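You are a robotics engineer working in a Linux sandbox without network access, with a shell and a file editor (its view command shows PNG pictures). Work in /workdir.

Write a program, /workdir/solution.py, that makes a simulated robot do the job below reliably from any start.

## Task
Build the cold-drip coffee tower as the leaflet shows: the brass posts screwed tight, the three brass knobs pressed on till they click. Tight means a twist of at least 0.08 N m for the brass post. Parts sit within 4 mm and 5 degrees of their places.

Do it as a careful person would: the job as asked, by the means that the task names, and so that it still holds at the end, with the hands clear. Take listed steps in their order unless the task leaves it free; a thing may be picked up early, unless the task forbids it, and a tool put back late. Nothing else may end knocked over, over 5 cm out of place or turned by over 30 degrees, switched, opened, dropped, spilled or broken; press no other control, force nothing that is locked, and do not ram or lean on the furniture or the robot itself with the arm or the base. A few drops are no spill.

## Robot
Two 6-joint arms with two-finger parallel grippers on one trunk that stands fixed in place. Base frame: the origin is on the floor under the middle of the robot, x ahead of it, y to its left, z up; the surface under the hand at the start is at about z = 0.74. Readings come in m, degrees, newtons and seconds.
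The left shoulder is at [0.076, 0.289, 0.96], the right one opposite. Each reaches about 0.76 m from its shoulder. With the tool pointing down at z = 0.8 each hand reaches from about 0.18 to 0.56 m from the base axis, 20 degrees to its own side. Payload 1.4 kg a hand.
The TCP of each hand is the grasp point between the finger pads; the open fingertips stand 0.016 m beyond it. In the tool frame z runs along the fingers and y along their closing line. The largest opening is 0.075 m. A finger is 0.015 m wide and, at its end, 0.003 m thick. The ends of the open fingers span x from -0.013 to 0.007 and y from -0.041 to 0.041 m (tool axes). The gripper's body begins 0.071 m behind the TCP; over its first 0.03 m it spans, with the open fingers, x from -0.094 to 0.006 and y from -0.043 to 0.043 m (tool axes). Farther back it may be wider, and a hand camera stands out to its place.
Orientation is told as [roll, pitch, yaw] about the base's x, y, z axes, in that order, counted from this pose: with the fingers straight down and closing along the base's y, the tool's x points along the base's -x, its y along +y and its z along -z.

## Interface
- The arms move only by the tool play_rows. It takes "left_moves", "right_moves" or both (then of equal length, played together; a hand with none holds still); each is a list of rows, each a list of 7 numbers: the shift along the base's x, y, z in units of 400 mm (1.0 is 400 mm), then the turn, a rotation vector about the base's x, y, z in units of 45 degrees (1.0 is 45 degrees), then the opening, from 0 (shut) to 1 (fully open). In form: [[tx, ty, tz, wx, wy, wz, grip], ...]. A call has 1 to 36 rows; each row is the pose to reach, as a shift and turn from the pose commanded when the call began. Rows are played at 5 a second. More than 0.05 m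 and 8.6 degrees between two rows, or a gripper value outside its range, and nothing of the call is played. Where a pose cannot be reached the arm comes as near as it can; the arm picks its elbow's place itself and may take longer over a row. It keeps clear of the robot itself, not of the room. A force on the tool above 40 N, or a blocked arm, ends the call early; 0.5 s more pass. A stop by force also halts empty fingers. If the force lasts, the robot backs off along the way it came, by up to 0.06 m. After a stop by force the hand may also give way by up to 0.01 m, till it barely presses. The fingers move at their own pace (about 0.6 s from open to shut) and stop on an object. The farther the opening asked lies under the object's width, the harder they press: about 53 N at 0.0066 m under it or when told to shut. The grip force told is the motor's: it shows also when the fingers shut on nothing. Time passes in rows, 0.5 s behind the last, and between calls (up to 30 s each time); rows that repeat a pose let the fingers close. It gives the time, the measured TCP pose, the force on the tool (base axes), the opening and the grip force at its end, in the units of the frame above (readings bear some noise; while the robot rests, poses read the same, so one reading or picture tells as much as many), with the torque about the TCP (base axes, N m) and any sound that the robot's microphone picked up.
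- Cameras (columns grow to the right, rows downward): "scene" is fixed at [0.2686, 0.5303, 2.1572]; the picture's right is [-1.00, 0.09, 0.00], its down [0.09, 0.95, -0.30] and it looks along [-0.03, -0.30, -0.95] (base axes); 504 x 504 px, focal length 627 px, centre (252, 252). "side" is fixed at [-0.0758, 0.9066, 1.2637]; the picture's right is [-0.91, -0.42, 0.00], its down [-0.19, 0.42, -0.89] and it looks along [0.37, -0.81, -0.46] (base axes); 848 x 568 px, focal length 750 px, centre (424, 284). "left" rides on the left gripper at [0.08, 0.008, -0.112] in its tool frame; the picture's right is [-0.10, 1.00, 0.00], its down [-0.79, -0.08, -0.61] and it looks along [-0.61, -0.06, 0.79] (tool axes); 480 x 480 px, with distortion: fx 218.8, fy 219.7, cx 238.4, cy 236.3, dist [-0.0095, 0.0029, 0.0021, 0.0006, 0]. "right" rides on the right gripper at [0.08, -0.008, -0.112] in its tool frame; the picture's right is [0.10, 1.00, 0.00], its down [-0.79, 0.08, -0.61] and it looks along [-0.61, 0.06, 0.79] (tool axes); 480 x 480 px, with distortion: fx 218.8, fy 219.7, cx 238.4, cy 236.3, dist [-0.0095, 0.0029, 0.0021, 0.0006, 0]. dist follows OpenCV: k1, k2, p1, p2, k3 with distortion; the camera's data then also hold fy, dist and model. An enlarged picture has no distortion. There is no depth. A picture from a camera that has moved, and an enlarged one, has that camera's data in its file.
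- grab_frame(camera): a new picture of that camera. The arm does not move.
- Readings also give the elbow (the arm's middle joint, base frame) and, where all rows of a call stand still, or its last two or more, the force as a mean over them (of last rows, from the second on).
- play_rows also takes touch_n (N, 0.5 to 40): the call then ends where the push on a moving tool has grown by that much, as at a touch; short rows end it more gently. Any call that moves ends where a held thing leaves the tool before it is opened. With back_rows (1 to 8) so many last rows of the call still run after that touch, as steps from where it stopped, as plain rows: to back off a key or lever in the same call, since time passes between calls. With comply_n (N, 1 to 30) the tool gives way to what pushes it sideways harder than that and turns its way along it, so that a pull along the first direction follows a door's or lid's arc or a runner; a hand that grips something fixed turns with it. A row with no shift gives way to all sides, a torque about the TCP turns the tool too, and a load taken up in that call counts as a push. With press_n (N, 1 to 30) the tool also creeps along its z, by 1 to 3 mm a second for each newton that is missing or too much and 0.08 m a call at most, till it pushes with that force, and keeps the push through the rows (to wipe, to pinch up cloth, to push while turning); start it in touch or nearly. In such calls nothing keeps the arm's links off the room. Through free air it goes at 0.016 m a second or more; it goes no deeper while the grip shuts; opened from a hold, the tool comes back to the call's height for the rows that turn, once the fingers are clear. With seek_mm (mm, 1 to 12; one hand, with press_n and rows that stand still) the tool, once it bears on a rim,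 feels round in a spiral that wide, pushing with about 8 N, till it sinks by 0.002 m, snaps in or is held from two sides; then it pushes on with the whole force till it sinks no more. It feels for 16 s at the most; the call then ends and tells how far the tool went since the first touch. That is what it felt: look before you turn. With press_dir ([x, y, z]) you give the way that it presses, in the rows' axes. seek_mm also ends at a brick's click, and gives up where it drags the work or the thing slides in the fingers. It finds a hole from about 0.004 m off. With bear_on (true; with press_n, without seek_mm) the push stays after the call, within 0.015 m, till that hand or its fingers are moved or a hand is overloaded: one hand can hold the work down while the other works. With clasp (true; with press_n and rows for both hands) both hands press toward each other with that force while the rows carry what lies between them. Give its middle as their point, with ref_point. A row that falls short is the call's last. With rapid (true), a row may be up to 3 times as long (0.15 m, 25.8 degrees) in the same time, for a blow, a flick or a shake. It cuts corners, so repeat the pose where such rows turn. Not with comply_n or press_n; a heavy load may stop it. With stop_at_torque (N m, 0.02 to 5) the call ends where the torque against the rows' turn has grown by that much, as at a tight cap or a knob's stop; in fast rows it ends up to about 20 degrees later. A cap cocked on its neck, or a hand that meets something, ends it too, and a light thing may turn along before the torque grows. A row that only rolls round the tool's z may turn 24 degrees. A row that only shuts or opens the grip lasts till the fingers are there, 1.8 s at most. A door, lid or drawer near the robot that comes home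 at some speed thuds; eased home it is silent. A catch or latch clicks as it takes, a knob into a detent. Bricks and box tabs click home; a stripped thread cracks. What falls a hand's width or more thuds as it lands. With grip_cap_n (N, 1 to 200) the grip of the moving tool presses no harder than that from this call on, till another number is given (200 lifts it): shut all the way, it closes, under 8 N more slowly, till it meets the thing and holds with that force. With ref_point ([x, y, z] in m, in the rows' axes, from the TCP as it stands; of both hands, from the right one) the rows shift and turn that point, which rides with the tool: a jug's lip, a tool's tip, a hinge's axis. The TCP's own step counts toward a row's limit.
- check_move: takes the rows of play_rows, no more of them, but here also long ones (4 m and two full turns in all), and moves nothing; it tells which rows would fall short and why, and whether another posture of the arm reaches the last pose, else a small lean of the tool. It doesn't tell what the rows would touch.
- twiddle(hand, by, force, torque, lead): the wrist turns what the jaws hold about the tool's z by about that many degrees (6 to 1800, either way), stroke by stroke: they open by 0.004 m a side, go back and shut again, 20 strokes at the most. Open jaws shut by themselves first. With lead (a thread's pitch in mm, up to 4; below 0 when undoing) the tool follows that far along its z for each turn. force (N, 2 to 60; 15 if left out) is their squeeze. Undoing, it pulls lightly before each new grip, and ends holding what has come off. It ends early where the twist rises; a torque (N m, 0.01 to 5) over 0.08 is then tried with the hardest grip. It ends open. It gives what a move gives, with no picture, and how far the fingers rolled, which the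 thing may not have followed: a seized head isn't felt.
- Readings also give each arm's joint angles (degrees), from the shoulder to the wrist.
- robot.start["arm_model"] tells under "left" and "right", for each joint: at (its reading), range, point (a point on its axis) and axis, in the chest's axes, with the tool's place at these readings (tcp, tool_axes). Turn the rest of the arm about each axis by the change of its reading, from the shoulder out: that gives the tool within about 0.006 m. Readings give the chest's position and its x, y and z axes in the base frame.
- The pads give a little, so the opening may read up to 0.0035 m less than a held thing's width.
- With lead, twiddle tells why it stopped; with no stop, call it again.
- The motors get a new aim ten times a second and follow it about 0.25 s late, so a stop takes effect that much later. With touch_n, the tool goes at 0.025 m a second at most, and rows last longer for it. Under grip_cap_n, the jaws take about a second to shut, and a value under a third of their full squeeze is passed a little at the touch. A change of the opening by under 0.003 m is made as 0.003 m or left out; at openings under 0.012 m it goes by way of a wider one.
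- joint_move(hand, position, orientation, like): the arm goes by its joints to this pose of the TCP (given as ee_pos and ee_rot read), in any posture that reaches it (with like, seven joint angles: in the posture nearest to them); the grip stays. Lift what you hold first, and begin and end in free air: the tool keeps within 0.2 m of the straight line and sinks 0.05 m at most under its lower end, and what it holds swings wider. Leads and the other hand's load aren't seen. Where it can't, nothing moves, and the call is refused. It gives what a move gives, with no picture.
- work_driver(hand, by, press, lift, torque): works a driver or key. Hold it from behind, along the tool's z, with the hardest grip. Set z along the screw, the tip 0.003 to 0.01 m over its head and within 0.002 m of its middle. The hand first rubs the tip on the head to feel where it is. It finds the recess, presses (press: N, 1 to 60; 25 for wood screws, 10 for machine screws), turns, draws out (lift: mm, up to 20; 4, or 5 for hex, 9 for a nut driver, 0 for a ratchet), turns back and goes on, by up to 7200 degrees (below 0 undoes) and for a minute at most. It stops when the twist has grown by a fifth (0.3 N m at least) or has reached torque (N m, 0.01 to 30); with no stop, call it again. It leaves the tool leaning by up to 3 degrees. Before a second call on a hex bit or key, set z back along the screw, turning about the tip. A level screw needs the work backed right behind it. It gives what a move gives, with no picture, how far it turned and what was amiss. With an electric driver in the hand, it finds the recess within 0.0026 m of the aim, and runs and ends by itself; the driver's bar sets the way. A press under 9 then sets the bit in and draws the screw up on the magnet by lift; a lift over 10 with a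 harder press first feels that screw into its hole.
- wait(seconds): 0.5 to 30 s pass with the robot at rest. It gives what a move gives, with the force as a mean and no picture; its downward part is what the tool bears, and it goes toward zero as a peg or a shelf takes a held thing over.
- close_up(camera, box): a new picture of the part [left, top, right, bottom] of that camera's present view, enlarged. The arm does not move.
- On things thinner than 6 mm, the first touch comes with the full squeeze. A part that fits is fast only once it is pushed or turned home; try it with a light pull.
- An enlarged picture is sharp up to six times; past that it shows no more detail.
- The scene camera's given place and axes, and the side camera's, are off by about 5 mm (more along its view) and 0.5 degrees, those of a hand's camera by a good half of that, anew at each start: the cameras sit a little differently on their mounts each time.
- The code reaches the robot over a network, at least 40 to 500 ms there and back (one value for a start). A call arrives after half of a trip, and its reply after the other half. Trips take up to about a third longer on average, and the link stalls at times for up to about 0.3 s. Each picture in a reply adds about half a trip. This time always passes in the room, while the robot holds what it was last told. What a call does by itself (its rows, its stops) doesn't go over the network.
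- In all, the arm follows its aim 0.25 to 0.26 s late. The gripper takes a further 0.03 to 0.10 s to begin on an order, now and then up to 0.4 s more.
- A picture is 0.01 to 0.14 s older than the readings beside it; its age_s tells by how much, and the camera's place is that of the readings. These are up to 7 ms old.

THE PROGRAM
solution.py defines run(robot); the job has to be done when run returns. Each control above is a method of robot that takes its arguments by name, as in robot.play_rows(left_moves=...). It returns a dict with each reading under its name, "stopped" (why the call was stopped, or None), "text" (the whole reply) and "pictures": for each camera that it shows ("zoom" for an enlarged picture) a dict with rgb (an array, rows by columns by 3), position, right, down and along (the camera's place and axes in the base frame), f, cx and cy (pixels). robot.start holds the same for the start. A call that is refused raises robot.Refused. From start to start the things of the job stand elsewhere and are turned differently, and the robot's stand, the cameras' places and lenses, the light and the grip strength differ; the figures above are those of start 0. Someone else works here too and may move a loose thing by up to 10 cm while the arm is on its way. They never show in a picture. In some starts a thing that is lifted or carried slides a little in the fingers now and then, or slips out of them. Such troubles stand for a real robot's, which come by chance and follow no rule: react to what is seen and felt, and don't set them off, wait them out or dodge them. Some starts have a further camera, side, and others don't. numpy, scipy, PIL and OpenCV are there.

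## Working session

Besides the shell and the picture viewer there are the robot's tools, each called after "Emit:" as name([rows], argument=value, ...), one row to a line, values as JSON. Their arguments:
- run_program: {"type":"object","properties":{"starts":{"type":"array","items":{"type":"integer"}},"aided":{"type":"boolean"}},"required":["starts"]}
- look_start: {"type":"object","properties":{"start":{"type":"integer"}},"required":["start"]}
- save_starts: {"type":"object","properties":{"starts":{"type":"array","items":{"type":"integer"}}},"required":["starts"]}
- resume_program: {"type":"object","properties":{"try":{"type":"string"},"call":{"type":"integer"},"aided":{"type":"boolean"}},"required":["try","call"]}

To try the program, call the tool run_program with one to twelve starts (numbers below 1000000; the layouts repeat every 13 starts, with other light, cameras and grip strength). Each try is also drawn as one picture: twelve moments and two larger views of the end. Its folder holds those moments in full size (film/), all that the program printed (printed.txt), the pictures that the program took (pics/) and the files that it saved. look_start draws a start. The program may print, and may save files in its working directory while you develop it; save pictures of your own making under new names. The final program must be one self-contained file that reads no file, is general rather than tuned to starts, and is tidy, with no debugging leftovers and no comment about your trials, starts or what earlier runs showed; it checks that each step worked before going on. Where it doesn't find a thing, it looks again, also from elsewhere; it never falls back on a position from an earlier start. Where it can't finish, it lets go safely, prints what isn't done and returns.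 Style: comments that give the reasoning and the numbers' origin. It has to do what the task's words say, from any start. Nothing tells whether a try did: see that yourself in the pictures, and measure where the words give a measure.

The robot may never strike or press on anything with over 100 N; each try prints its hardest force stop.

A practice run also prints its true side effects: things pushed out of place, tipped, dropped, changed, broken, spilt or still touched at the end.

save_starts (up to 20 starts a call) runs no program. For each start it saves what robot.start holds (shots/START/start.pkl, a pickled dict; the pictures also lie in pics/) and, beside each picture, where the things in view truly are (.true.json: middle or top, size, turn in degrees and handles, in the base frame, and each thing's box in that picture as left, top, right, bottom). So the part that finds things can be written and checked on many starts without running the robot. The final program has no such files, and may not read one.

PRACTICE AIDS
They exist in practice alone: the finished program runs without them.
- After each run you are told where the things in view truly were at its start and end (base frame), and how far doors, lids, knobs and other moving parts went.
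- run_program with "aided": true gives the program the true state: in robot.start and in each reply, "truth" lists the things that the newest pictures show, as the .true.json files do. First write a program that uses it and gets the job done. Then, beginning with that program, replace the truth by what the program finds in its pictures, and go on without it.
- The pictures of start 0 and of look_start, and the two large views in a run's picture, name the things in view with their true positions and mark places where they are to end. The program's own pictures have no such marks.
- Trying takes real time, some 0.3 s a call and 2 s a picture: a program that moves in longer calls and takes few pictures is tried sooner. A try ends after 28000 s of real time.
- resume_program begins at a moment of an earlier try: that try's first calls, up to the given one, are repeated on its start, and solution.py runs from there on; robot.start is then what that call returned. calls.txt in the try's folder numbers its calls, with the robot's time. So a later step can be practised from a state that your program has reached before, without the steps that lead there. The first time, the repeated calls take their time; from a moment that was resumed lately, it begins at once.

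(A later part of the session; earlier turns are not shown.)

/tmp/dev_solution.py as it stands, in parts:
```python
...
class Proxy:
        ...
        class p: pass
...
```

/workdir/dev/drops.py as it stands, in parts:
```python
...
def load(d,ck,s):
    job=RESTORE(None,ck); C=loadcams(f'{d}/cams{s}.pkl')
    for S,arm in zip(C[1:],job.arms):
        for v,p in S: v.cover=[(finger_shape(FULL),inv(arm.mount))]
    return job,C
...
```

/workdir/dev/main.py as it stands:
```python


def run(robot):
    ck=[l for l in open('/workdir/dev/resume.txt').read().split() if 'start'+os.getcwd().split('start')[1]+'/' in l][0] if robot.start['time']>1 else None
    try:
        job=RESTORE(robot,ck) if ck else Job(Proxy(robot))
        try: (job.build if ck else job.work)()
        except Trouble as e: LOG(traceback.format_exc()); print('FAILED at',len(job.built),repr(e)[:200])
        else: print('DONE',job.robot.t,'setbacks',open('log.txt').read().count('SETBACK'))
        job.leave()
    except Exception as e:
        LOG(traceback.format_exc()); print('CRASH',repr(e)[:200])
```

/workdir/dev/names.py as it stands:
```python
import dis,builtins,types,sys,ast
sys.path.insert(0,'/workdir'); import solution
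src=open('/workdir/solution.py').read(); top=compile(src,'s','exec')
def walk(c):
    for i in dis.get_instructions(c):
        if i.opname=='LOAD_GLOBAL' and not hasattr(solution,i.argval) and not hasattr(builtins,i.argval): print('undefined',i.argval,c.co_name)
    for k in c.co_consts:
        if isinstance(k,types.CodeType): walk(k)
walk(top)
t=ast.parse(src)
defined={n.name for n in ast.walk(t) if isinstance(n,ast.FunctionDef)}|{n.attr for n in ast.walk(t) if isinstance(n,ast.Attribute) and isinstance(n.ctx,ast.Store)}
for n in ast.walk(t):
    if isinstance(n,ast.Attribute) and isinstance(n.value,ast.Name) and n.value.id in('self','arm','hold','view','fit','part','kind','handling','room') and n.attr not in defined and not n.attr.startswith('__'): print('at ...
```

Emit:
run_program(starts=[207,208,209,210,211,212,213,214,215,216,217,218])

```text
start 207: the program ran to its end; ended at 1538 s after 1083 calls; force stops 0; side effects: none; picture: runs/047_start207/film.png
truly, at the start (base frame, m): tower base middle [0.44, -0.093, 0.754], turned -166.0 degrees; black post middle [0.316, 0.195, 0.799], turned -94.0 degrees; black post middle [0.312, 0.143, 0.799], turned -94.0 degrees; black post middle [0.309, 0.091, 0.799], turned -94.0 degrees; dark shelf middle [0.481, 0.1, 0.745], turned 99.0 degrees; pale shelf middle [0.51, 0.264, 0.745], turned -171.0 degrees; glass carafe middle [0.421, -0.239, 0.774], turned 151.0 degrees; grounds cup middle [0.542, -0.253, 0.764], turned -80.0 degrees; drip screen middle [0.565, -0.471, 0.75], turned -125.0 degrees; blue water tank middle [0.334, -0.465, 0.779], turned 105.0 degrees; tank lid middle [0.37, -0.34, 0.755], turned 52.0 degrees; brass post middle [0.372, 0.191, 0.81], turned -94.0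 degrees; brass knob middle [0.588, -0.11, 0.75], turned -157.0 degrees; brass post middle [0.368, 0.139, 0.81], turned -94.0 degrees; brass knob middle [0.521, -0.326, 0.75], turned 110.0 degrees; brass post middle [0.365, 0.087, 0.81], turned -94.0 degrees
truly, at the end (base frame, m): tower base middle [0.439, -0.093, 0.754], turned -166.0 degrees; black post middle [0.378, -0.062, 0.903], turned -71.0 degrees; black post middle [0.45, -0.137, 0.903], turned -152.0 degrees; black post middle [0.48, -0.037, 0.903], turned -112.0 degrees; dark shelf middle [0.421, -0.075, 0.853], turned 74.0 degrees; pale shelf middle [0.44, -0.092, 0.935], turned -166.0 degrees; glass carafe middle [0.435, -0.079, 0.793], turned 125.0 degrees; grounds cup middle [0.436, -0.079, 0.864], turned -56.0 degrees; drip screen middle [0.437, -0.078, 0.887], turned -91.0 degrees; blue water tank middle [0.437, -0.078, 0.961], turned 178.0 degrees; tank lid middle [0.437, -0.078, 1.008], turned 93.0 degrees; brass post middle [0.479, -0.037, 0.814], turned -115.0 degrees; brass knob middle [0.378, -0.062, 0.95], turned -166.0 degrees; brass post middle [0.378, -0.062, 0.814], turned -110.0 degrees; brass knob middle [0.48, -0.037, 0.95], turned 159.0 degrees; brass post middle [0.45, -0.137, 0.814], turned -91.0 degrees
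Setback: the knob is not where it was.
The tower is built.

start 208: the program ran to its end; ended at 1667 s after 1092 calls; force stops 0; side effects: none; picture: runs/047_start208/film.png
truly, at the start (base frame, m): tower base middle [0.308, -0.094, 0.754], turned 64.0 degrees; black post middle [0.188, 0.302, 0.799], turned -92.0 degrees; black post middle [0.186, 0.25, 0.799], turned -92.0 degrees; black post middle [0.185, 0.198, 0.799], turned -92.0 degrees; dark shelf middle [0.37, 0.17, 0.745], turned -176.0 degrees; pale shelf middle [0.286, 0.441, 0.745], turned 53.0 degrees; glass carafe middle [0.236, -0.331, 0.774], turned 2.0 degrees; grounds cup middle [0.45, -0.286, 0.764], turned -176.0 degrees; drip screen middle [0.197, 0.055, 0.75], turned 93.0 degrees; blue water tank middle [0.406, -0.392, 0.779], turned -61.0 degrees; tank lid middle [0.333, -0.257, 0.755], turned -114.0 degrees; brass post middle [0.244, 0.301, 0.81], turned -92.0 degrees; brass knob middle [0.33, 0.051, 0.75], turned 123.0 degrees; brass post middle [0.242, 0.249, 0.81], turned -92.0 degrees; brass knob middle [0.187, -0.199, 0.75], turned -114.0 degrees; brass post middle [0.241, 0.197, 0.81], turned -92.0 degrees
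truly, at the end (base frame, m): tower base middle [0.308, -0.093, 0.754], turned 64.0 degrees; black post middle [0.371, -0.067, 0.903], turned 102.0 degrees; black post middle [0.267, -0.074, 0.903], turned 92.0 degrees; black post middle [0.325, -0.16, 0.903], turned -151.0 degrees; dark shelf middle [0.321, -0.115, 0.853], turned -176.0 degrees; pale shelf middle [0.334, -0.092, 0.935], turned -56.0 degrees; glass carafe middle [0.32, -0.101, 0.792], turned 6.0 degrees; grounds cup middle [0.319, -0.099, 0.864], turned -132.0 degrees; drip screen middle [0.319, -0.098, 0.887], turned 8.0 degrees; blue water tank middle [0.321, -0.1, 0.961], turned -11.0 degrees; tank lid middle [0.321, -0.1, 1.008], turned -120.0 degrees; brass post middle [0.267, -0.074, 0.814], turned -118.0 degrees; brass knob middle [0.371, -0.067, 0.95], turned 127.0 degrees; brass post middle [0.325, -0.16, 0.814], turned -127.0 degrees; brass knob middle [0.267, -0.074, 0.95], turned -91.0 degrees; brass post middle [0.371, -0.067, 0.814], turned -138.0 degrees
Setback: the black post is not where it was.
The tower is built.

start 209: the program ran to its end; ended at 1563 s after 957 calls; force stops 0; side effects: none; picture: runs/047_start209/film.png
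truly, at the start (base frame, m): tower base middle [0.403, 0.066, 0.754], turned 22.0 degrees; black post middle [0.394, 0.329, 0.799], turned -96.0 degrees; black post middle [0.389, 0.277, 0.799], turned -96.0 degrees; black post middle [0.384, 0.225, 0.799], turned -96.0 degrees; dark shelf middle [0.614, 0.216, 0.745], turned -69.0 degrees; pale shelf middle [0.636, 0.39, 0.745], turned -84.0 degrees; glass carafe middle [0.646, -0.049, 0.774], turned 85.0 degrees; grounds cup middle [0.553, -0.002, 0.764], turned -71.0 degrees; drip screen middle [0.486, -0.355, 0.75], turned 105.0 degrees; blue water tank middle [0.478, -0.152, 0.779], turned -49.0 degrees; tank lid middle [0.551, -0.264, 0.755], turned 121.0 degrees; brass post middle [0.45, 0.323, 0.81], turned -96.0 degrees; brass knob middle [0.658, -0.201, 0.75], turned 4.0 degrees; brass post middle [0.445, 0.272, 0.81], turned -96.0 degrees; brass knob middle [0.577, -0.073, 0.75], turned 61.0 degrees; brass post middle [0.44, 0.22, 0.81], turned -96.0 degrees
truly, at the end (base frame, m): tower base middle [0.403, 0.068, 0.754], turned 20.0 degrees; black post middle [0.467, 0.043, 0.903], turned -129.0 degrees; black post middle [0.388, 0.109, 0.903], turned -144.0 degrees; black post middle [0.37, 0.007, 0.903], turned -126.0 degrees; dark shelf middle [0.423, 0.051, 0.853], turned -99.0 degrees; pale shelf middle [0.423, 0.05, 0.935], turned -100.0 degrees; glass carafe middle [0.408, 0.054, 0.793], turned 46.0 degrees; grounds cup middle [0.408, 0.054, 0.864], turned -70.0 degrees; drip screen middle [0.409, 0.055, 0.887], turned 156.0 degrees; blue water tank middle [0.409, 0.053, 0.961], turned -28.0 degrees; tank lid middle [0.409, 0.053, 1.008], turned 162.0 degrees; brass post middle [0.37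, 0.007, 0.814], turned -135.0 degrees; brass knob middle [0.467, 0.043, 0.95], turned 33.0 degrees; brass post middle [0.387, 0.11, 0.814], turned -126.0 degrees; brass knob middle [0.388, 0.109, 0.95], turned 109.0 degrees; brass post middle [0.467, 0.044, 0.814], turned -125.0 degrees
The tower is built.

start 210: the program ran to its end; ended at 1579 s after 1117 calls; force stops 0; side effects: none; picture: runs/047_start210/film.png
truly, at the start (base frame, m): tower base middle [0.434, -0.037, 0.754], turned 67.0 degrees; black post middle [0.346, 0.254, 0.799], turned -115.0 degrees; black post middle [0.324, 0.207, 0.799], turned -115.0 degrees; black post middle [0.302, 0.16, 0.799], turned -115.0 degrees; dark shelf middle [0.549, 0.176, 0.745], turned 171.0 degrees; pale shelf middle [0.534, 0.347, 0.745], turned 148.0 degrees; glass carafe middle [0.34, -0.352, 0.774], turned 107.0 degrees; grounds cup middle [0.477, -0.201, 0.764], turned -159.0 degrees; drip screen middle [0.344, -0.197, 0.75], turned 87.0 degrees; blue water tank middle [0.574, -0.249, 0.779], turned -180.0 degrees; tank lid middle [0.512, -0.378, 0.755], turned 84.0 degrees; brass post middle [0.397, 0.23, 0.81], turned -115.0 degrees; brass knob middle [0.582, -0.065, 0.75], turned -3.0 degrees; brass post middle [0.375, 0.183, 0.81], turned -115.0 degrees; brass knob middle [0.294, -0.086, 0.75], turned 71.0 degrees; brass post middle [0.352, 0.136, 0.81], turned -115.0 degrees
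truly, at the end (base frame, m): tower base middle [0.433, -0.037, 0.754], turned 67.0 degrees; black post middle [0.392, -0.02, 0.903], turned -142.0 degrees; black post middle [0.455, -0.102, 0.903], turned -147.0 degrees; black post middle [0.495, -0.006, 0.903], turned -134.0 degrees; dark shelf middle [0.448, -0.058, 0.853], turned -173.0 degrees; pale shelf middle [0.433, -0.037, 0.935], turned 67.0 degrees; glass carafe middle [0.446, -0.043, 0.792], turned 131.0 degrees; grounds cup middle [0.447, -0.043, 0.864], turned 180.0 degrees; drip screen middle [0.448, -0.042, 0.887], turned 95.0 degrees; blue water tank middle [0.448, -0.042, 0.961], turned -150.0 degrees; tank lid middle [0.448, -0.042, 1.008], turned 119.0 degrees; brass post middle [0.392, -0.02, 0.814], turned -139.0 degrees; brass knob middle [0.392, -0.02, 0.95], turned -15.0 degrees; brass post middle [0.455, -0.102, 0.814], turned -146.0 degrees; brass knob middle [0.495, -0.006, 0.95], turned 108.0 degrees; brass post middle [0.495, -0.006, 0.814], turned -132.0 degrees
Setback: the right hand has lost what it held.
The tower is built.

start 211: the program ran to its end; ended at 1506 s after 1083 calls; force stops 0; side effects: none; picture: runs/047_start211/film.png
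truly, at the start (base frame, m): tower base middle [0.494, 0.058, 0.754], turned -94.0 degrees; black post middle [0.421, 0.315, 0.799], turned -100.0 degrees; black post middle [0.413, 0.263, 0.799], turned -100.0 degrees; black post middle [0.404, 0.212, 0.799], turned -100.0 degrees; dark shelf middle [0.637, 0.236, 0.745], turned -80.0 degrees; pale shelf middle [0.62, 0.447, 0.745], turned -157.0 degrees; glass carafe middle [0.627, 0.011, 0.774], turned -62.0 degrees; grounds cup middle [0.486, -0.317, 0.764], turned 130.0 degrees; drip screen middle [0.624, -0.161, 0.75], turned 112.0 degrees; blue water tank middle [0.47, -0.182, 0.779], turned 97.0 degrees; tank lid middle [0.37, -0.273, 0.755], turned -81.0 degrees; brass post middle [0.477, 0.305, 0.81], turned -100.0 degrees; brass knob middle [0.498, -0.082, 0.75], turned -56.0 degrees; brass post middle [0.468, 0.254, 0.81], turned -100.0 degrees; brass knob middle [0.355, -0.024, 0.75], turned -52.0 degrees; brass post middle [0.459, 0.203, 0.81], turned -100.0 degrees
truly, at the end (base frame, m): tower base middle [0.492, 0.058, 0.754], turned -96.0 degrees; black post middle [0.442, 0.011, 0.903], turned -136.0 degrees; black post middle [0.453, 0.114, 0.903], turned -115.0 degrees; black post middle [0.537, 0.053, 0.903], turned -125.0 degrees; dark shelf middle [0.492, 0.058, 0.853], turned -96.0 degrees; pale shelf middle [0.469, 0.047, 0.935], turned 144.0 degrees; glass carafe middle [0.477, 0.06, 0.792], turned -89.0 degrees; grounds cup middle [0.478, 0.059, 0.864], turned 174.0 degrees; drip screen middle [0.478, 0.06, 0.887], turned 116.0 degrees; blue water tank middle [0.478, 0.06, 0.961], turned 112.0 degrees; tank lid middle [0.478, 0.06, 1.008], turned -46.0 degrees; brass post middle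 [0.453, 0.114, 0.814], turned -102.0 degrees; brass knob middle [0.442, 0.011, 0.95], turned -14.0 degrees; brass post middle [0.537, 0.053, 0.814], turned -115.0 degrees; brass knob middle [0.537, 0.053, 0.95], turned -28.0 degrees; brass post middle [0.443, 0.011, 0.814], turned -126.0 degrees
Setback: the pale shelf is not where it was.
The tower is built.

start 212: the program ran to its end; ended at 1680 s after 1111 calls; force stops 0; side effects: none; picture: runs/047_start212/film.png
truly, at the start (base frame, m): tower base middle [0.41, -0.037, 0.754], turned 9.0 degrees; black post middle [0.385, 0.211, 0.799], turned -113.0 degrees; black post middle [0.365, 0.163, 0.799], turned -113.0 degrees; black post middle [0.345, 0.115, 0.799], turned -113.0 degrees; dark shelf middle [0.605, 0.134, 0.745], turned -74.0 degrees; pale shelf middle [0.598, 0.325, 0.745], turned 95.0 degrees; glass carafe middle [0.579, -0.439, 0.774], turned 22.0 degrees; grounds cup middle [0.484, -0.19, 0.764], turned -79.0 degrees; drip screen middle [0.612, -0.166, 0.75], turned 146.0 degrees; blue water tank middle [0.544, -0.289, 0.779], turned -135.0 degrees; tank lid middle [0.425, -0.291, 0.755], turned -19.0 degrees; brass post middle [0.437, 0.189, 0.81], turned -113.0 degrees; brass knob middle [0.586, -0.027, 0.75], turned 61.0 degrees; brass post middle [0.417, 0.141, 0.81], turned -113.0 degrees; brass knob middle [0.452, -0.436, 0.75], turned 18.0 degrees; brass post middle [0.397, 0.093, 0.81], turned -113.0 degrees
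truly, at the end (base frame, m): tower base middle [0.409, -0.038, 0.754], turned 8.0 degrees; black post middle [0.363, -0.09, 0.903], turned -142.0 degrees; black post middle [0.402, 0.006, 0.903], turned -102.0 degrees; black post middle [0.466, -0.076, 0.903], turned -144.0 degrees; dark shelf middle [0.424, -0.059, 0.853], turned -112.0 degrees; pale shelf middle [0.408, -0.039, 0.935], turned 8.0 degrees; glass carafe middle [0.41, -0.054, 0.792], turned 70.0 degrees; grounds cup middle [0.409, -0.054, 0.864], turned -51.0 degrees; drip screen middle [0.41, -0.054, 0.887], turned 173.0 degrees; blue water tank middle [0.41, -0.053, 0.961], turned -107.0 degrees; tank lid middle [0.41, -0.054, 1.008], turned 16.0 degrees; brass post middle [0.363, -0.09, 0.814], turned -145.0 degrees; brass knob middle [0.402, 0.006, 0.95], turned 39.0 degrees; brass post middle [0.403, 0.007, 0.814], turned -134.0 degrees; brass knob middle [0.466, -0.076, 0.95], turned 65.0 degrees; brass post middle [0.466, -0.076, 0.814], turned -154.0 degrees
Setback: the knob has slipped from the fingers.
The tower is built.

start 213: the program ran to its end; ended at 1759 s after 1026 calls; force stops 0; side effects: none; picture: runs/047_start213/film.png
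truly, at the start (base frame, m): tower base middle [0.407, -0.062, 0.754], turned 131.0 degrees; black post middle [0.394, 0.203, 0.799], turned -91.0 degrees; black post middle [0.393, 0.151, 0.799], turned -91.0 degrees; black post middle [0.391, 0.099, 0.799], turned -91.0 degrees; dark shelf middle [0.604, 0.008, 0.745], turned -111.0 degrees; pale shelf middle [0.578, 0.255, 0.745], turned -108.0 degrees; glass carafe middle [0.633, -0.234, 0.774], turned 36.0 degrees; grounds cup middle [0.485, -0.261, 0.764], turned 24.0 degrees; drip screen middle [0.429, -0.345, 0.75], turned 75.0 degrees; blue water tank middle [0.622, -0.457, 0.779], turned 84.0 degrees; tank lid middle [0.452, -0.472, 0.755], turned -16.0 degrees; brass post middle [0.45, 0.201, 0.81], turned -91.0 degrees; brass knob middle [0.37, -0.303, 0.75], turned 108.0 degrees; brass post middle [0.449, 0.149, 0.81], turned -91.0 degrees; brass knob middle [0.607, -0.309, 0.75], turned 61.0 degrees; brass post middle [0.447, 0.097, 0.81], turned -91.0 degrees
truly, at the end (base frame, m): tower base middle [0.406, -0.063, 0.754], turned 129.0 degrees; black post middle [0.409, 0.005, 0.903], turned -122.0 degrees; black post middle [0.371, -0.091, 0.903], turned -111.0 degrees; black post middle [0.474, -0.075, 0.903], turned -111.0 degrees; dark shelf middle [0.431, -0.059, 0.853], turned -111.0 degrees; pale shelf middle [0.432, -0.058, 0.935], turned -111.0 degrees; glass carafe middle [0.417, -0.054, 0.792], turned 57.0 degrees; grounds cup middle [0.416, -0.053, 0.864], turned 54.0 degrees; drip screen middle [0.417, -0.053, 0.887], turned 125.0 degrees; blue water tank middle [0.418, -0.053, 0.961], turned 134.0 degrees; tank lid middle [0.418, -0.053, 1.008], turned 44.0 degrees; brass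 post middle [0.409, 0.006, 0.814], turned -115.0 degrees; brass knob middle [0.371, -0.091, 0.95], turned 149.0 degrees; brass post middle [0.371, -0.091, 0.814], turned -142.0 degrees; brass knob middle [0.409, 0.005, 0.95], turned 101.0 degrees; brass post middle [0.474, -0.075, 0.814], turned -132.0 degrees
Setback: the dark shelf is not where it was.
The tower is built.

start 214: the program ran to its end; ended at 1711 s after 969 calls; force stops 0; side effects: none; picture: runs/047_start214/film.png
truly, at the start (base frame, m): tower base middle [0.375, -0.078, 0.754], turned 131.0 degrees; black post middle [0.267, 0.24, 0.799], turned -89.0 degrees; black post middle [0.268, 0.188, 0.799], turned -89.0 degrees; black post middle [0.27, 0.136, 0.799], turned -89.0 degrees; dark shelf middle [0.429, 0.194, 0.745], turned -84.0 degrees; pale shelf middle [0.479, 0.362, 0.745], turned 4.0 degrees; glass carafe middle [0.553, -0.186, 0.774], turned -82.0 degrees; grounds cup middle [0.519, -0.29, 0.764], turned 40.0 degrees; drip screen middle [0.526, -0.008, 0.75], turned -154.0 degrees; blue water tank middle [0.457, -0.414, 0.779], turned -23.0 degrees; tank lid middle [0.325, -0.329, 0.755], turned -68.0 degrees; brass post middle [0.323, 0.241, 0.81], turned -89.0 degrees; brass knob middle [0.403, 0.071, 0.75], turned -85.0 degrees; brass post middle [0.324, 0.189, 0.81], turned -89.0 degrees; brass knob middle [0.435, -0.305, 0.75], turned -13.0 degrees; brass post middle [0.326, 0.137, 0.81], turned -89.0 degrees
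truly, at the end (base frame, m): tower base middle [0.374, -0.078, 0.754], turned 130.0 degrees; black post middle [0.34, -0.107, 0.903], turned -129.0 degrees; black post middle [0.376, -0.009, 0.903], turned -159.0 degrees; black post middle [0.443, -0.09, 0.903], turned -129.0 degrees; dark shelf middle [0.399, -0.074, 0.853], turned -110.0 degrees; pale shelf middle [0.4, -0.074, 0.935], turned -110.0 degrees; glass carafe middle [0.385, -0.07, 0.792], turned -33.0 degrees; grounds cup middle [0.386, -0.07, 0.864], turned 79.0 degrees; drip screen middle [0.387, -0.071, 0.887], turned -173.0 degrees; blue water tank middle [0.386, -0.069, 0.961], turned 26.0 degrees; tank lid middle [0.386, -0.069, 1.008], turned 14.0 degrees; brass post middle [0.375, -0.01, 0.814], turned -129.0 degrees; brass knob middle [0.34, -0.107, 0.95], turned -108.0 degrees; brass post middle [0.34, -0.107, 0.814], turned -147.0 degrees; brass knob middle [0.443, -0.09, 0.95], turned 16.0 degrees; brass post middle [0.442, -0.089, 0.814], turned -116.0 degrees
The tower is built.

start 215: the program ran to its end; ended at 1815 s after 949 calls; force stops 0; side effects: none; picture: runs/047_start215/film.png
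truly, at the start (base frame, m): tower base middle [0.378, -0.16, 0.754], turned 173.0 degrees; black post middle [0.295, 0.149, 0.799], turned -84.0 degrees; black post middle [0.3, 0.097, 0.799], turned -84.0 degrees; black post middle [0.305, 0.046, 0.799], turned -84.0 degrees; dark shelf middle [0.491, 0.043, 0.745], turned 89.0 degrees; pale shelf middle [0.507, 0.231, 0.745], turned 23.0 degrees; glass carafe middle [0.512, -0.108, 0.774], turned 89.0 degrees; grounds cup middle [0.274, -0.444, 0.764], turned 54.0 degrees; drip screen middle [0.474, -0.387, 0.75], turned -168.0 degrees; blue water tank middle [0.561, -0.212, 0.779], turned -157.0 degrees; tank lid middle [0.546, -0.477, 0.755], turned -11.0 degrees; brass post middle [0.35, 0.155, 0.81], turned -84.0 degrees; brass knob middle [0.351, -0.359, 0.75], turned 71.0 degrees; brass post middle [0.355, 0.103, 0.81], turned -84.0 degrees; brass knob middle [0.329, -0.007, 0.75], turned 136.0 degrees; brass post middle [0.36, 0.051, 0.81], turned -84.0 degrees
truly, at the end (base frame, m): tower base middle [0.377, -0.156, 0.754], turned 169.0 degrees; black post middle [0.335, -0.101, 0.903], turned -115.0 degrees; black post middle [0.368, -0.2, 0.903], turned -156.0 degrees; black post middle [0.437, -0.122, 0.903], turned -126.0 degrees; dark shelf middle [0.368, -0.132, 0.853], turned 49.0 degrees; pale shelf middle [0.369, -0.131, 0.935], turned 49.0 degrees; glass carafe middle [0.379, -0.142, 0.792], turned 147.0 degrees; grounds cup middle [0.378, -0.142, 0.864], turned 142.0 degrees; drip screen middle [0.38, -0.142, 0.887], turned -129.0 degrees; blue water tank middle [0.38, -0.141, 0.961], turned -138.0 degrees; tank lid middle [0.38, -0.142, 1.008], turned 39.0 degrees; brass post middle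 [0.334, -0.101, 0.814], turned -125.0 degrees; brass knob middle [0.437, -0.122, 0.95], turned 108.0 degrees; brass post middle [0.368, -0.2, 0.814], turned -135.0 degrees; brass knob middle [0.335, -0.101, 0.95], turned 102.0 degrees; brass post middle [0.436, -0.122, 0.814], turned -87.0 degrees
The tower is built.

start 216: the program ran to its end; ended at 1701 s after 1088 calls; force stops 0; side effects: none; picture: runs/047_start216/film.png
truly, at the start (base frame, m): tower base middle [0.481, -0.019, 0.754], turned 4.0 degrees; black post middle [0.413, 0.307, 0.799], turned -81.0 degrees; black post middle [0.421, 0.255, 0.799], turned -81.0 degrees; black post middle [0.43, 0.204, 0.799], turned -81.0 degrees; dark shelf middle [0.609, 0.153, 0.745], turned -69.0 degrees; pale shelf middle [0.617, 0.375, 0.745], turned -116.0 degrees; glass carafe middle [0.652, -0.103, 0.774], turned -76.0 degrees; grounds cup middle [0.419, -0.228, 0.764], turned 70.0 degrees; drip screen middle [0.557, -0.163, 0.75], turned 172.0 degrees; blue water tank middle [0.641, -0.33, 0.779], turned -12.0 degrees; tank lid middle [0.575, -0.238, 0.755], turned -174.0 degrees; brass post middle [0.469, 0.315, 0.81], turned -81.0 degrees; brass knob middle [0.417, 0.133, 0.75], turned 173.0 degrees; brass post middle [0.477, 0.264, 0.81], turned -81.0 degrees; brass knob middle [0.452, -0.141, 0.75], turned -157.0 degrees; brass post middle [0.485, 0.213, 0.81], turned -81.0 degrees
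truly, at the end (base frame, m): tower base middle [0.481, -0.023, 0.754], turned -3.0 degrees; black post middle [0.484, 0.022, 0.903], turned -114.0 degrees; black post middle [0.427, -0.065, 0.903], turned -114.0 degrees; black post middle [0.532, -0.071, 0.903], turned -134.0 degrees; dark shelf middle [0.481, -0.024, 0.853], turned -3.0 degrees; pale shelf middle [0.467, -0.046, 0.935], turned 117.0 degrees; glass carafe middle [0.48, -0.039, 0.792], turned -75.0 degrees; grounds cup middle [0.48, -0.039, 0.864], turned 87.0 degrees; drip screen middle [0.481, -0.038, 0.887], turned -171.0 degrees; blue water tank middle [0.481, -0.04, 0.961], turned 24.0 degrees; tank lid middle [0.482, -0.039, 1.008], turned -147.0 degrees; brass post middle [0.484, 0.022, 0.814], turned -125.0 degrees; brass knob middle [0.532, -0.071, 0.95], turned 140.0 degrees; brass post middle [0.531, -0.071, 0.814], turned -135.0 degrees; brass knob middle [0.427, -0.065, 0.95], turned 149.0 degrees; brass post middle [0.427, -0.065, 0.814], turned -119.0 degrees
The tower is built.

start 217: the program ran to its end; ended at 1931 s after 1114 calls; force stops 0; side effects: none; picture: runs/047_start217/film.png
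truly, at the start (base frame, m): tower base middle [0.537, -0.046, 0.754], turned -98.0 degrees; black post middle [0.401, 0.305, 0.799], turned -93.0 degrees; black post middle [0.398, 0.253, 0.799], turned -93.0 degrees; black post middle [0.396, 0.202, 0.799], turned -93.0 degrees; dark shelf middle [0.572, 0.171, 0.745], turned -91.0 degrees; pale shelf middle [0.566, 0.345, 0.745], turned -89.0 degrees; glass carafe middle [0.602, -0.221, 0.774], turned -48.0 degrees; grounds cup middle [0.417, -0.239, 0.764], turned -151.0 degrees; drip screen middle [0.401, -0.047, 0.75], turned -3.0 degrees; blue water tank middle [0.574, -0.31, 0.779], turned 8.0 degrees; tank lid middle [0.482, -0.399, 0.755], turned 36.0 degrees; brass post middle [0.456, 0.303, 0.81], turned -93.0 degrees; brass knob middle [0.648, -0.014, 0.75], turned 124.0 degrees; brass post middle [0.454, 0.251, 0.81], turned -93.0 degrees; brass knob middle [0.374, 0.011, 0.75], turned 115.0 degrees; brass post middle [0.452, 0.199, 0.81], turned -93.0 degrees
truly, at the end (base frame, m): tower base middle [0.529, -0.052, 0.754], turned -107.0 degrees; black post middle [0.501, 0.011, 0.903], turned -129.0 degrees; black post middle [0.471, -0.089, 0.903], turned -129.0 degrees; black post middle [0.572, -0.065, 0.903], turned -129.0 degrees; dark shelf middle [0.529, -0.052, 0.853], turned -107.0 degrees; pale shelf middle [0.528, -0.052, 0.935], turned -107.0 degrees; glass carafe middle [0.514, -0.049, 0.792], turned -3.0 degrees; grounds cup middle [0.515, -0.047, 0.864], turned -138.0 degrees; drip screen middle [0.514, -0.048, 0.887], turned -41.0 degrees; blue water tank middle [0.514, -0.047, 0.961], turned 42.0 degrees; tank lid middle [0.514, -0.047, 1.008], turned 83.0 degrees; brass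 post middle [0.501, 0.011, 0.814], turned -130.0 degrees; brass knob middle [0.471, -0.089, 0.95], turned 126.0 degrees; brass post middle [0.471, -0.089, 0.814], turned -129.0 degrees; brass knob middle [0.572, -0.065, 0.95], turned 98.0 degrees; brass post middle [0.572, -0.065, 0.814], turned -149.0 degrees
The tower is built.

start 218: the program ran to its end; ended at 2016 s after 1090 calls; force stops 0; side effects: none; picture: runs/047_start218/film.png
truly, at the start (base frame, m): tower base middle [0.489, 0.122, 0.754], turned -5.0 degrees; black post middle [0.446, 0.414, 0.799], turned -95.0 degrees; black post middle [0.441, 0.362, 0.799], turned -95.0 degrees; black post middle [0.436, 0.311, 0.799], turned -95.0 degrees; dark shelf middle [0.673, 0.218, 0.745], turned -153.0 degrees; pale shelf middle [0.659, 0.444, 0.745], turned 66.0 degrees; glass carafe middle [0.657, -0.07, 0.774], turned -90.0 degrees; grounds cup middle [0.613, 0.07, 0.764], turned 175.0 degrees; drip screen middle [0.463, -0.091, 0.75], turned 166.0 degrees; blue water tank middle [0.464, -0.283, 0.779], turned -40.0 degrees; tank lid middle [0.562, -0.137, 0.755], turned 156.0 degrees; brass post middle [0.502, 0.409, 0.81], turned -95.0 degrees; brass knob middle [0.554, -0.244, 0.75], turned 20.0 degrees; brass post middle [0.497, 0.357, 0.81], turned -95.0 degrees; brass knob middle [0.468, -0.2, 0.75], turned -42.0 degrees; brass post middle [0.492, 0.305, 0.81], turned -95.0 degrees
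truly, at the end (base frame, m): tower base middle [0.486, 0.123, 0.754], turned -2.0 degrees; black post middle [0.433, 0.08, 0.903], turned -137.0 degrees; black post middle [0.488, 0.168, 0.903], turned -127.0 degrees; black post middle [0.537, 0.075, 0.903], turned -136.0 degrees; dark shelf middle [0.498, 0.1, 0.853], turned -122.0 degrees; pale shelf middle [0.487, 0.123, 0.935], turned -2.0 degrees; glass carafe middle [0.485, 0.109, 0.792], turned -23.0 degrees; grounds cup middle [0.486, 0.108, 0.864], turned 173.0 degrees; drip screen middle [0.487, 0.107, 0.887], turned -175.0 degrees; blue water tank middle [0.486, 0.11, 0.961], turned 7.0 degrees; tank lid middle [0.486, 0.109, 1.008], turned 175.0 degrees; brass post middle [0.433, 0.08, 0.814], turned -136.0 degrees; brass knob middle [0.433, 0.08, 0.95], turned 117.0 degrees; brass post middle [0.488, 0.168, 0.814], turned -122.0 degrees; brass knob middle [0.488, 0.168, 0.95], turned -14.0 degrees; brass post middle [0.536, 0.076, 0.814], turned -118.0 degrees
The tower is built.
```

```bash
cd /workdir; ls | head -100; cmp final_047.py solution.py && echo same; wc -l solution.py; cat dev/an92.py
```

```text
dev
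final.py
final_040.py
final_047.py
mk.sh
pics
rect_side.py
runs
shots
solution.py
src
src_016
src_017
src_024
src_026
src_029
src_030
src_031
src_032
src_039
src_040
src_042
src_045
src_047
src_old
start0
same
2244 solution.py
exec(open('/workdir/dev/lib.py').read())
import json
def ends(run,c,size=330):
    im=cv2.imread(sorted(_g.glob(f'runs/{run}/film/*.png'))[-1]); d=json.load(open(sorted(_g.glob(f'runs/{run}/pics/*_scene.json'))[0]))
    p=np.array([*c,.95])-d['position']; u=np.array([p@np.array(d['right']),p@np.array(d['down'])])/(p@np.array(d['along']))*d['f']+(d['cx'],d['cy'])
    u=u*400/504+(120,0)
    im=cv2.resize(cv2.getRectSubPix(im,(80,80),tuple(map(float,u))),(size,size),interpolation=cv2.INTER_CUBIC); cv2.putText(im,run[9:],(3,18),0,.6,(0,0,255),2); return im
if __name__=='__main__':
    ims=[ends(f'{sys.argv[1]}_start{s}',c) for s,c in eval(sys.argv[2])]
    ims+=[0*ims[0]]*(-len(ims)%4); cv2.imwrite('pics/a.png',np.vstack([np.hstack(ims[k:k+4]) for k in range(0,len(ims),4)]))
```

```bash
cd /workdir; ls runs | grep '^047'; ls runs/047_start207 runs/047_start207/film; tail -5 runs/047_start207/printed.txt; ls runs/047_start207/pics | tail -8; cat dev/m_192.py; cat mk.sh
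```

```text
047_start207
047_start208
047_start209
047_start210
047_start211
047_start212
047_start213
047_start214
047_start215
047_start216
047_start217
047_start218
runs/047_start207:
calls.txt
film
film.png
pics
printed.txt
solution.py

runs/047_start207/film:
00_0s.png
01_46s.png
02_103s.png
03_146s.png
04_237s.png
05_377s.png
06_522s.png
07_800s.png
08_942s.png
09_1117s.png
10_1383s.png
11_1538s.png
Setback: the knob is not where it was.
The tower is built.
976_zoom.json
976_zoom.png
991_zoom.json
991_zoom.png
992_zoom.json
992_zoom.png
995_zoom.json
995_zoom.png


def run(robot):
    job=RESTORE(robot,'/workdir/runs/045_start192/ck05_711.pkl')
    def truth():
        r=job.robot.grab_frame(camera='scene'); print([(t['centre'],t['tilt']) for t in r.get('truth',[]) if 'carafe' in t['name']])
    kind,at=job.built.pop(); job.pending=Part(kind,job.base@pose(at)); job.loose.append(job.pending)
    truth()
    try: job.persist(lambda: job.fit_part(kind,at))
    except Exception as e: LOG(traceback.format_exc()); print('FAILED',repr(e))
    job.leave(); truth()
#!/bin/bash
cd /workdir; cat src/[a-f]_*.py dev/hook.py ${1:-dev/main.py} > solution.py; python3 -c "import solution"
python3 dev/names.py
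```

```bash
cd /workdir; python3 - <<'E'
import cv2,json,glob
for f in ['runs/047_start207/film.png','runs/047_start207/film/11_1538s.png']:
    print(f,cv2.imread(f).shape)
for s in range(207,219):
    f=glob.glob(f'shots/{s%13}/pics/*scene*.true.json')[0]
    d=json.load(open(f))
    t=d if isinstance(d,list) else d.get('things',d)
    print(s,[(x['name'],x.get('centre')) for x in t if 'base' in x['name']], sorted(glob.glob(f'runs/047_start{s}/pics/*.png'),key=lambda p:int(p.split('/')[-1].split('_')[0]))[-3:])
E
```

```text
runs/047_start207/film.png (1000, 1280, 3)
runs/047_start207/film/11_1538s.png (400, 640, 3)
207 [('tower base', [0.44, -0.093, 0.754])] ['runs/047_start207/pics/1131_zoom.png', 'runs/047_start207/pics/1138_zoom.png', 'runs/047_start207/pics/1139_zoom.png']
208 [('tower base', [0.308, -0.094, 0.754])] ['runs/047_start208/pics/1139_zoom.png', 'runs/047_start208/pics/1147_zoom.png', 'runs/047_start208/pics/1148_zoom.png']
209 [('tower base', [0.403, 0.066, 0.754])] ['runs/047_start209/pics/1006_zoom.png', 'runs/047_start209/pics/1012_zoom.png', 'runs/047_start209/pics/1013_zoom.png']
210 [('tower base', [0.434, -0.037, 0.754])] ['runs/047_start210/pics/1165_zoom.png', 'runs/047_start210/pics/1172_zoom.png', 'runs/047_start210/pics/1173_zoom.png']
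211 [('tower base', [0.494, 0.058, 0.754])] ['runs/047_start211/pics/1127_zoom.png', 'runs/047_start211/pics/1137_zoom.png', 'runs/047_start211/pics/1138_zoom.png']
212 [('tower base', [0.41, -0.037, 0.754])] ['runs/047_start212/pics/1161_zoom.png', 'runs/047_start212/pics/1167_zoom.png', 'runs/047_start212/pics/1168_zoom.png']
213 [('tower base', [0.407, -0.062, 0.754])] ['runs/047_start213/pics/1078_zoom.png', 'runs/047_start213/pics/1084_zoom.png', 'runs/047_start213/pics/1085_zoom.png']
214 [('tower base', [0.375, -0.078, 0.754])] ['runs/047_start214/pics/1019_zoom.png', 'runs/047_start214/pics/1025_zoom.png', 'runs/047_start214/pics/1026_zoom.png']
215 [('tower base', [0.378, -0.16, 0.754])] ['runs/047_start215/pics/1000_zoom.png', 'runs/047_start215/pics/1007_zoom.png', 'runs/047_start215/pics/1008_zoom.png']
216 [('tower base', [0.481, -0.019, 0.754])] ['runs/047_start216/pics/1135_zoom.png', 'runs/047_start216/pics/1146_zoom.png', 'runs/047_start216/pics/1147_zoom.png']
217 [('tower base', [0.537, -0.046, 0.754])] ['runs/047_start217/pics/1161_zoom.png', 'runs/047_start217/pics/1171_zoom.png', 'runs/047_start217/pics/1172_zoom.png']
218 [('tower base', [0.489, 0.122, 0.754])] ['runs/047_start218/pics/1140_zoom.png', 'runs/047_start218/pics/1148_zoom.png', 'runs/047_start218/pics/1149_zoom.png']
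```

View /workdir/runs/047_start212/film.png

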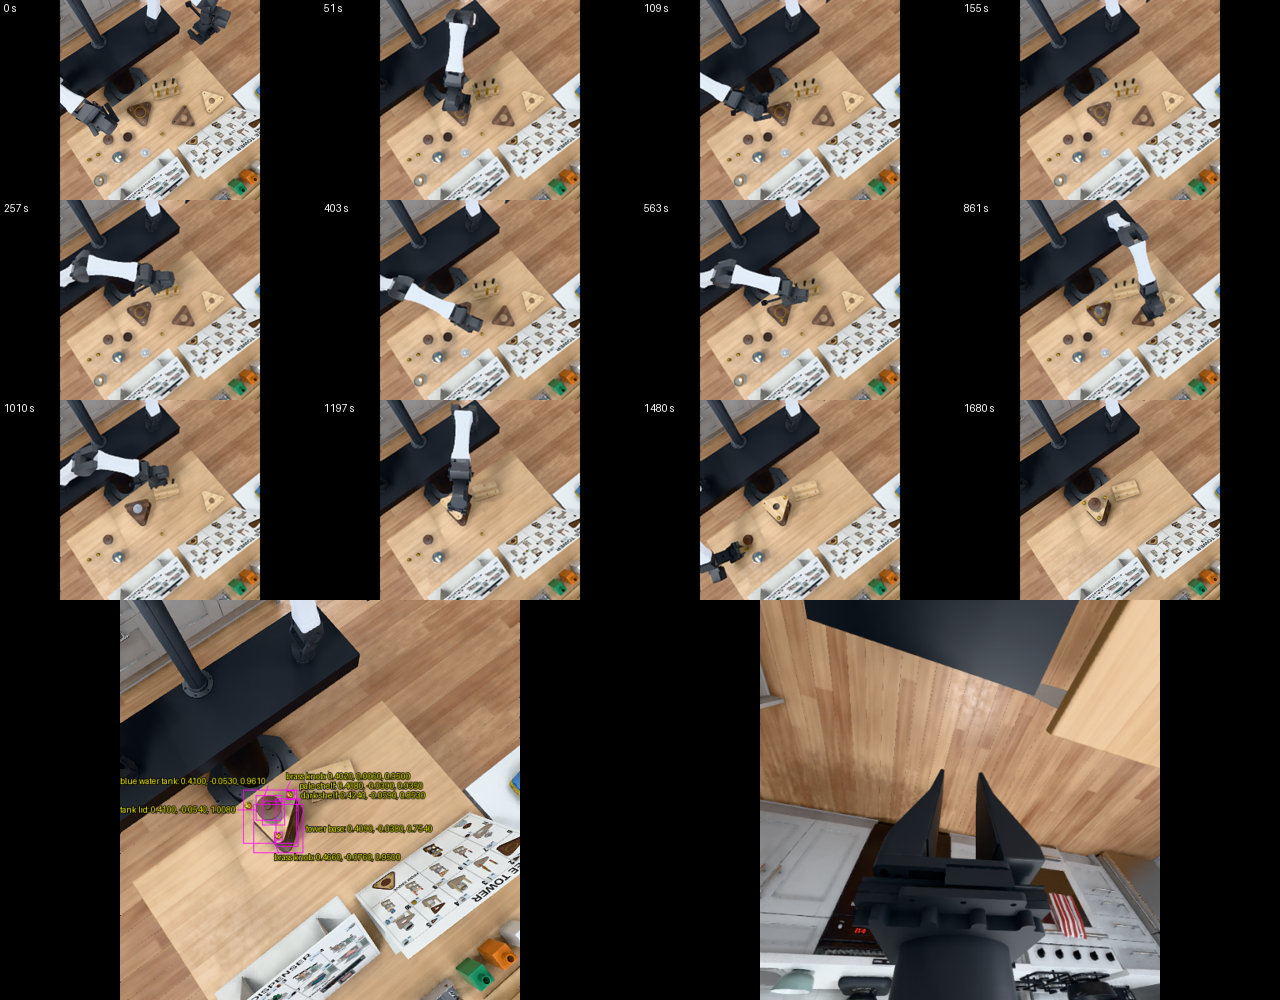

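```bash
cd /workdir; python3 dev/an92.py 047 "((207,(0.44,-0.09)),(208,(0.308,-0.094)),(209,(0.403,0.066)),(210,(0.434,-0.037)),(211,(0.494,0.058)),(212,(0.41,-0.05)),(213,(0.407,-0.062)),(214,(0.375,-0.078)),(215,(0.378,-0.16)),(216,(0.481,-0.019)),(217,(0.537,-0.046)),(218,(0.489,0.122)))"; for s in $(seq 207 218); do echo "$s: $(cat runs/047_start$s/printed.txt | tr '\n' ' ')"; done; head -3 runs/047_start207/calls.txt; grep -ci snap runs/047_start2*/calls.txt
```

```text
207: Setback: the knob is not where it was. The tower is built. 
208: Setback: the black post is not where it was. The tower is built. 
209: The tower is built. 
210: Setback: the right hand has lost what it held. The tower is built. 
211: Setback: the pale shelf is not where it was. The tower is built. 
212: Setback: the knob has slipped from the fingers. The tower is built. 
213: Setback: the dark shelf is not where it was. The tower is built. 
214: The tower is built. 
215: The tower is built. 
216: The tower is built. 
217: The tower is built. 
218: The tower is built. 
1 2.2 s joint_move
2 4.1 s joint_move
3 4.1 s close_up
runs/047_start207/calls.txt:0
runs/047_start208/calls.txt:0
runs/047_start209/calls.txt:0
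runs/047_start210/calls.txt:0
runs/047_start211/calls.txt:0
runs/047_start212/calls.txt:0
runs/047_start213/calls.txt:0
runs/047_start214/calls.txt:0
runs/047_start215/calls.txt:0
runs/047_start216/calls.txt:0
runs/047_start217/calls.txt:0
runs/047_start218/calls.txt:0
```

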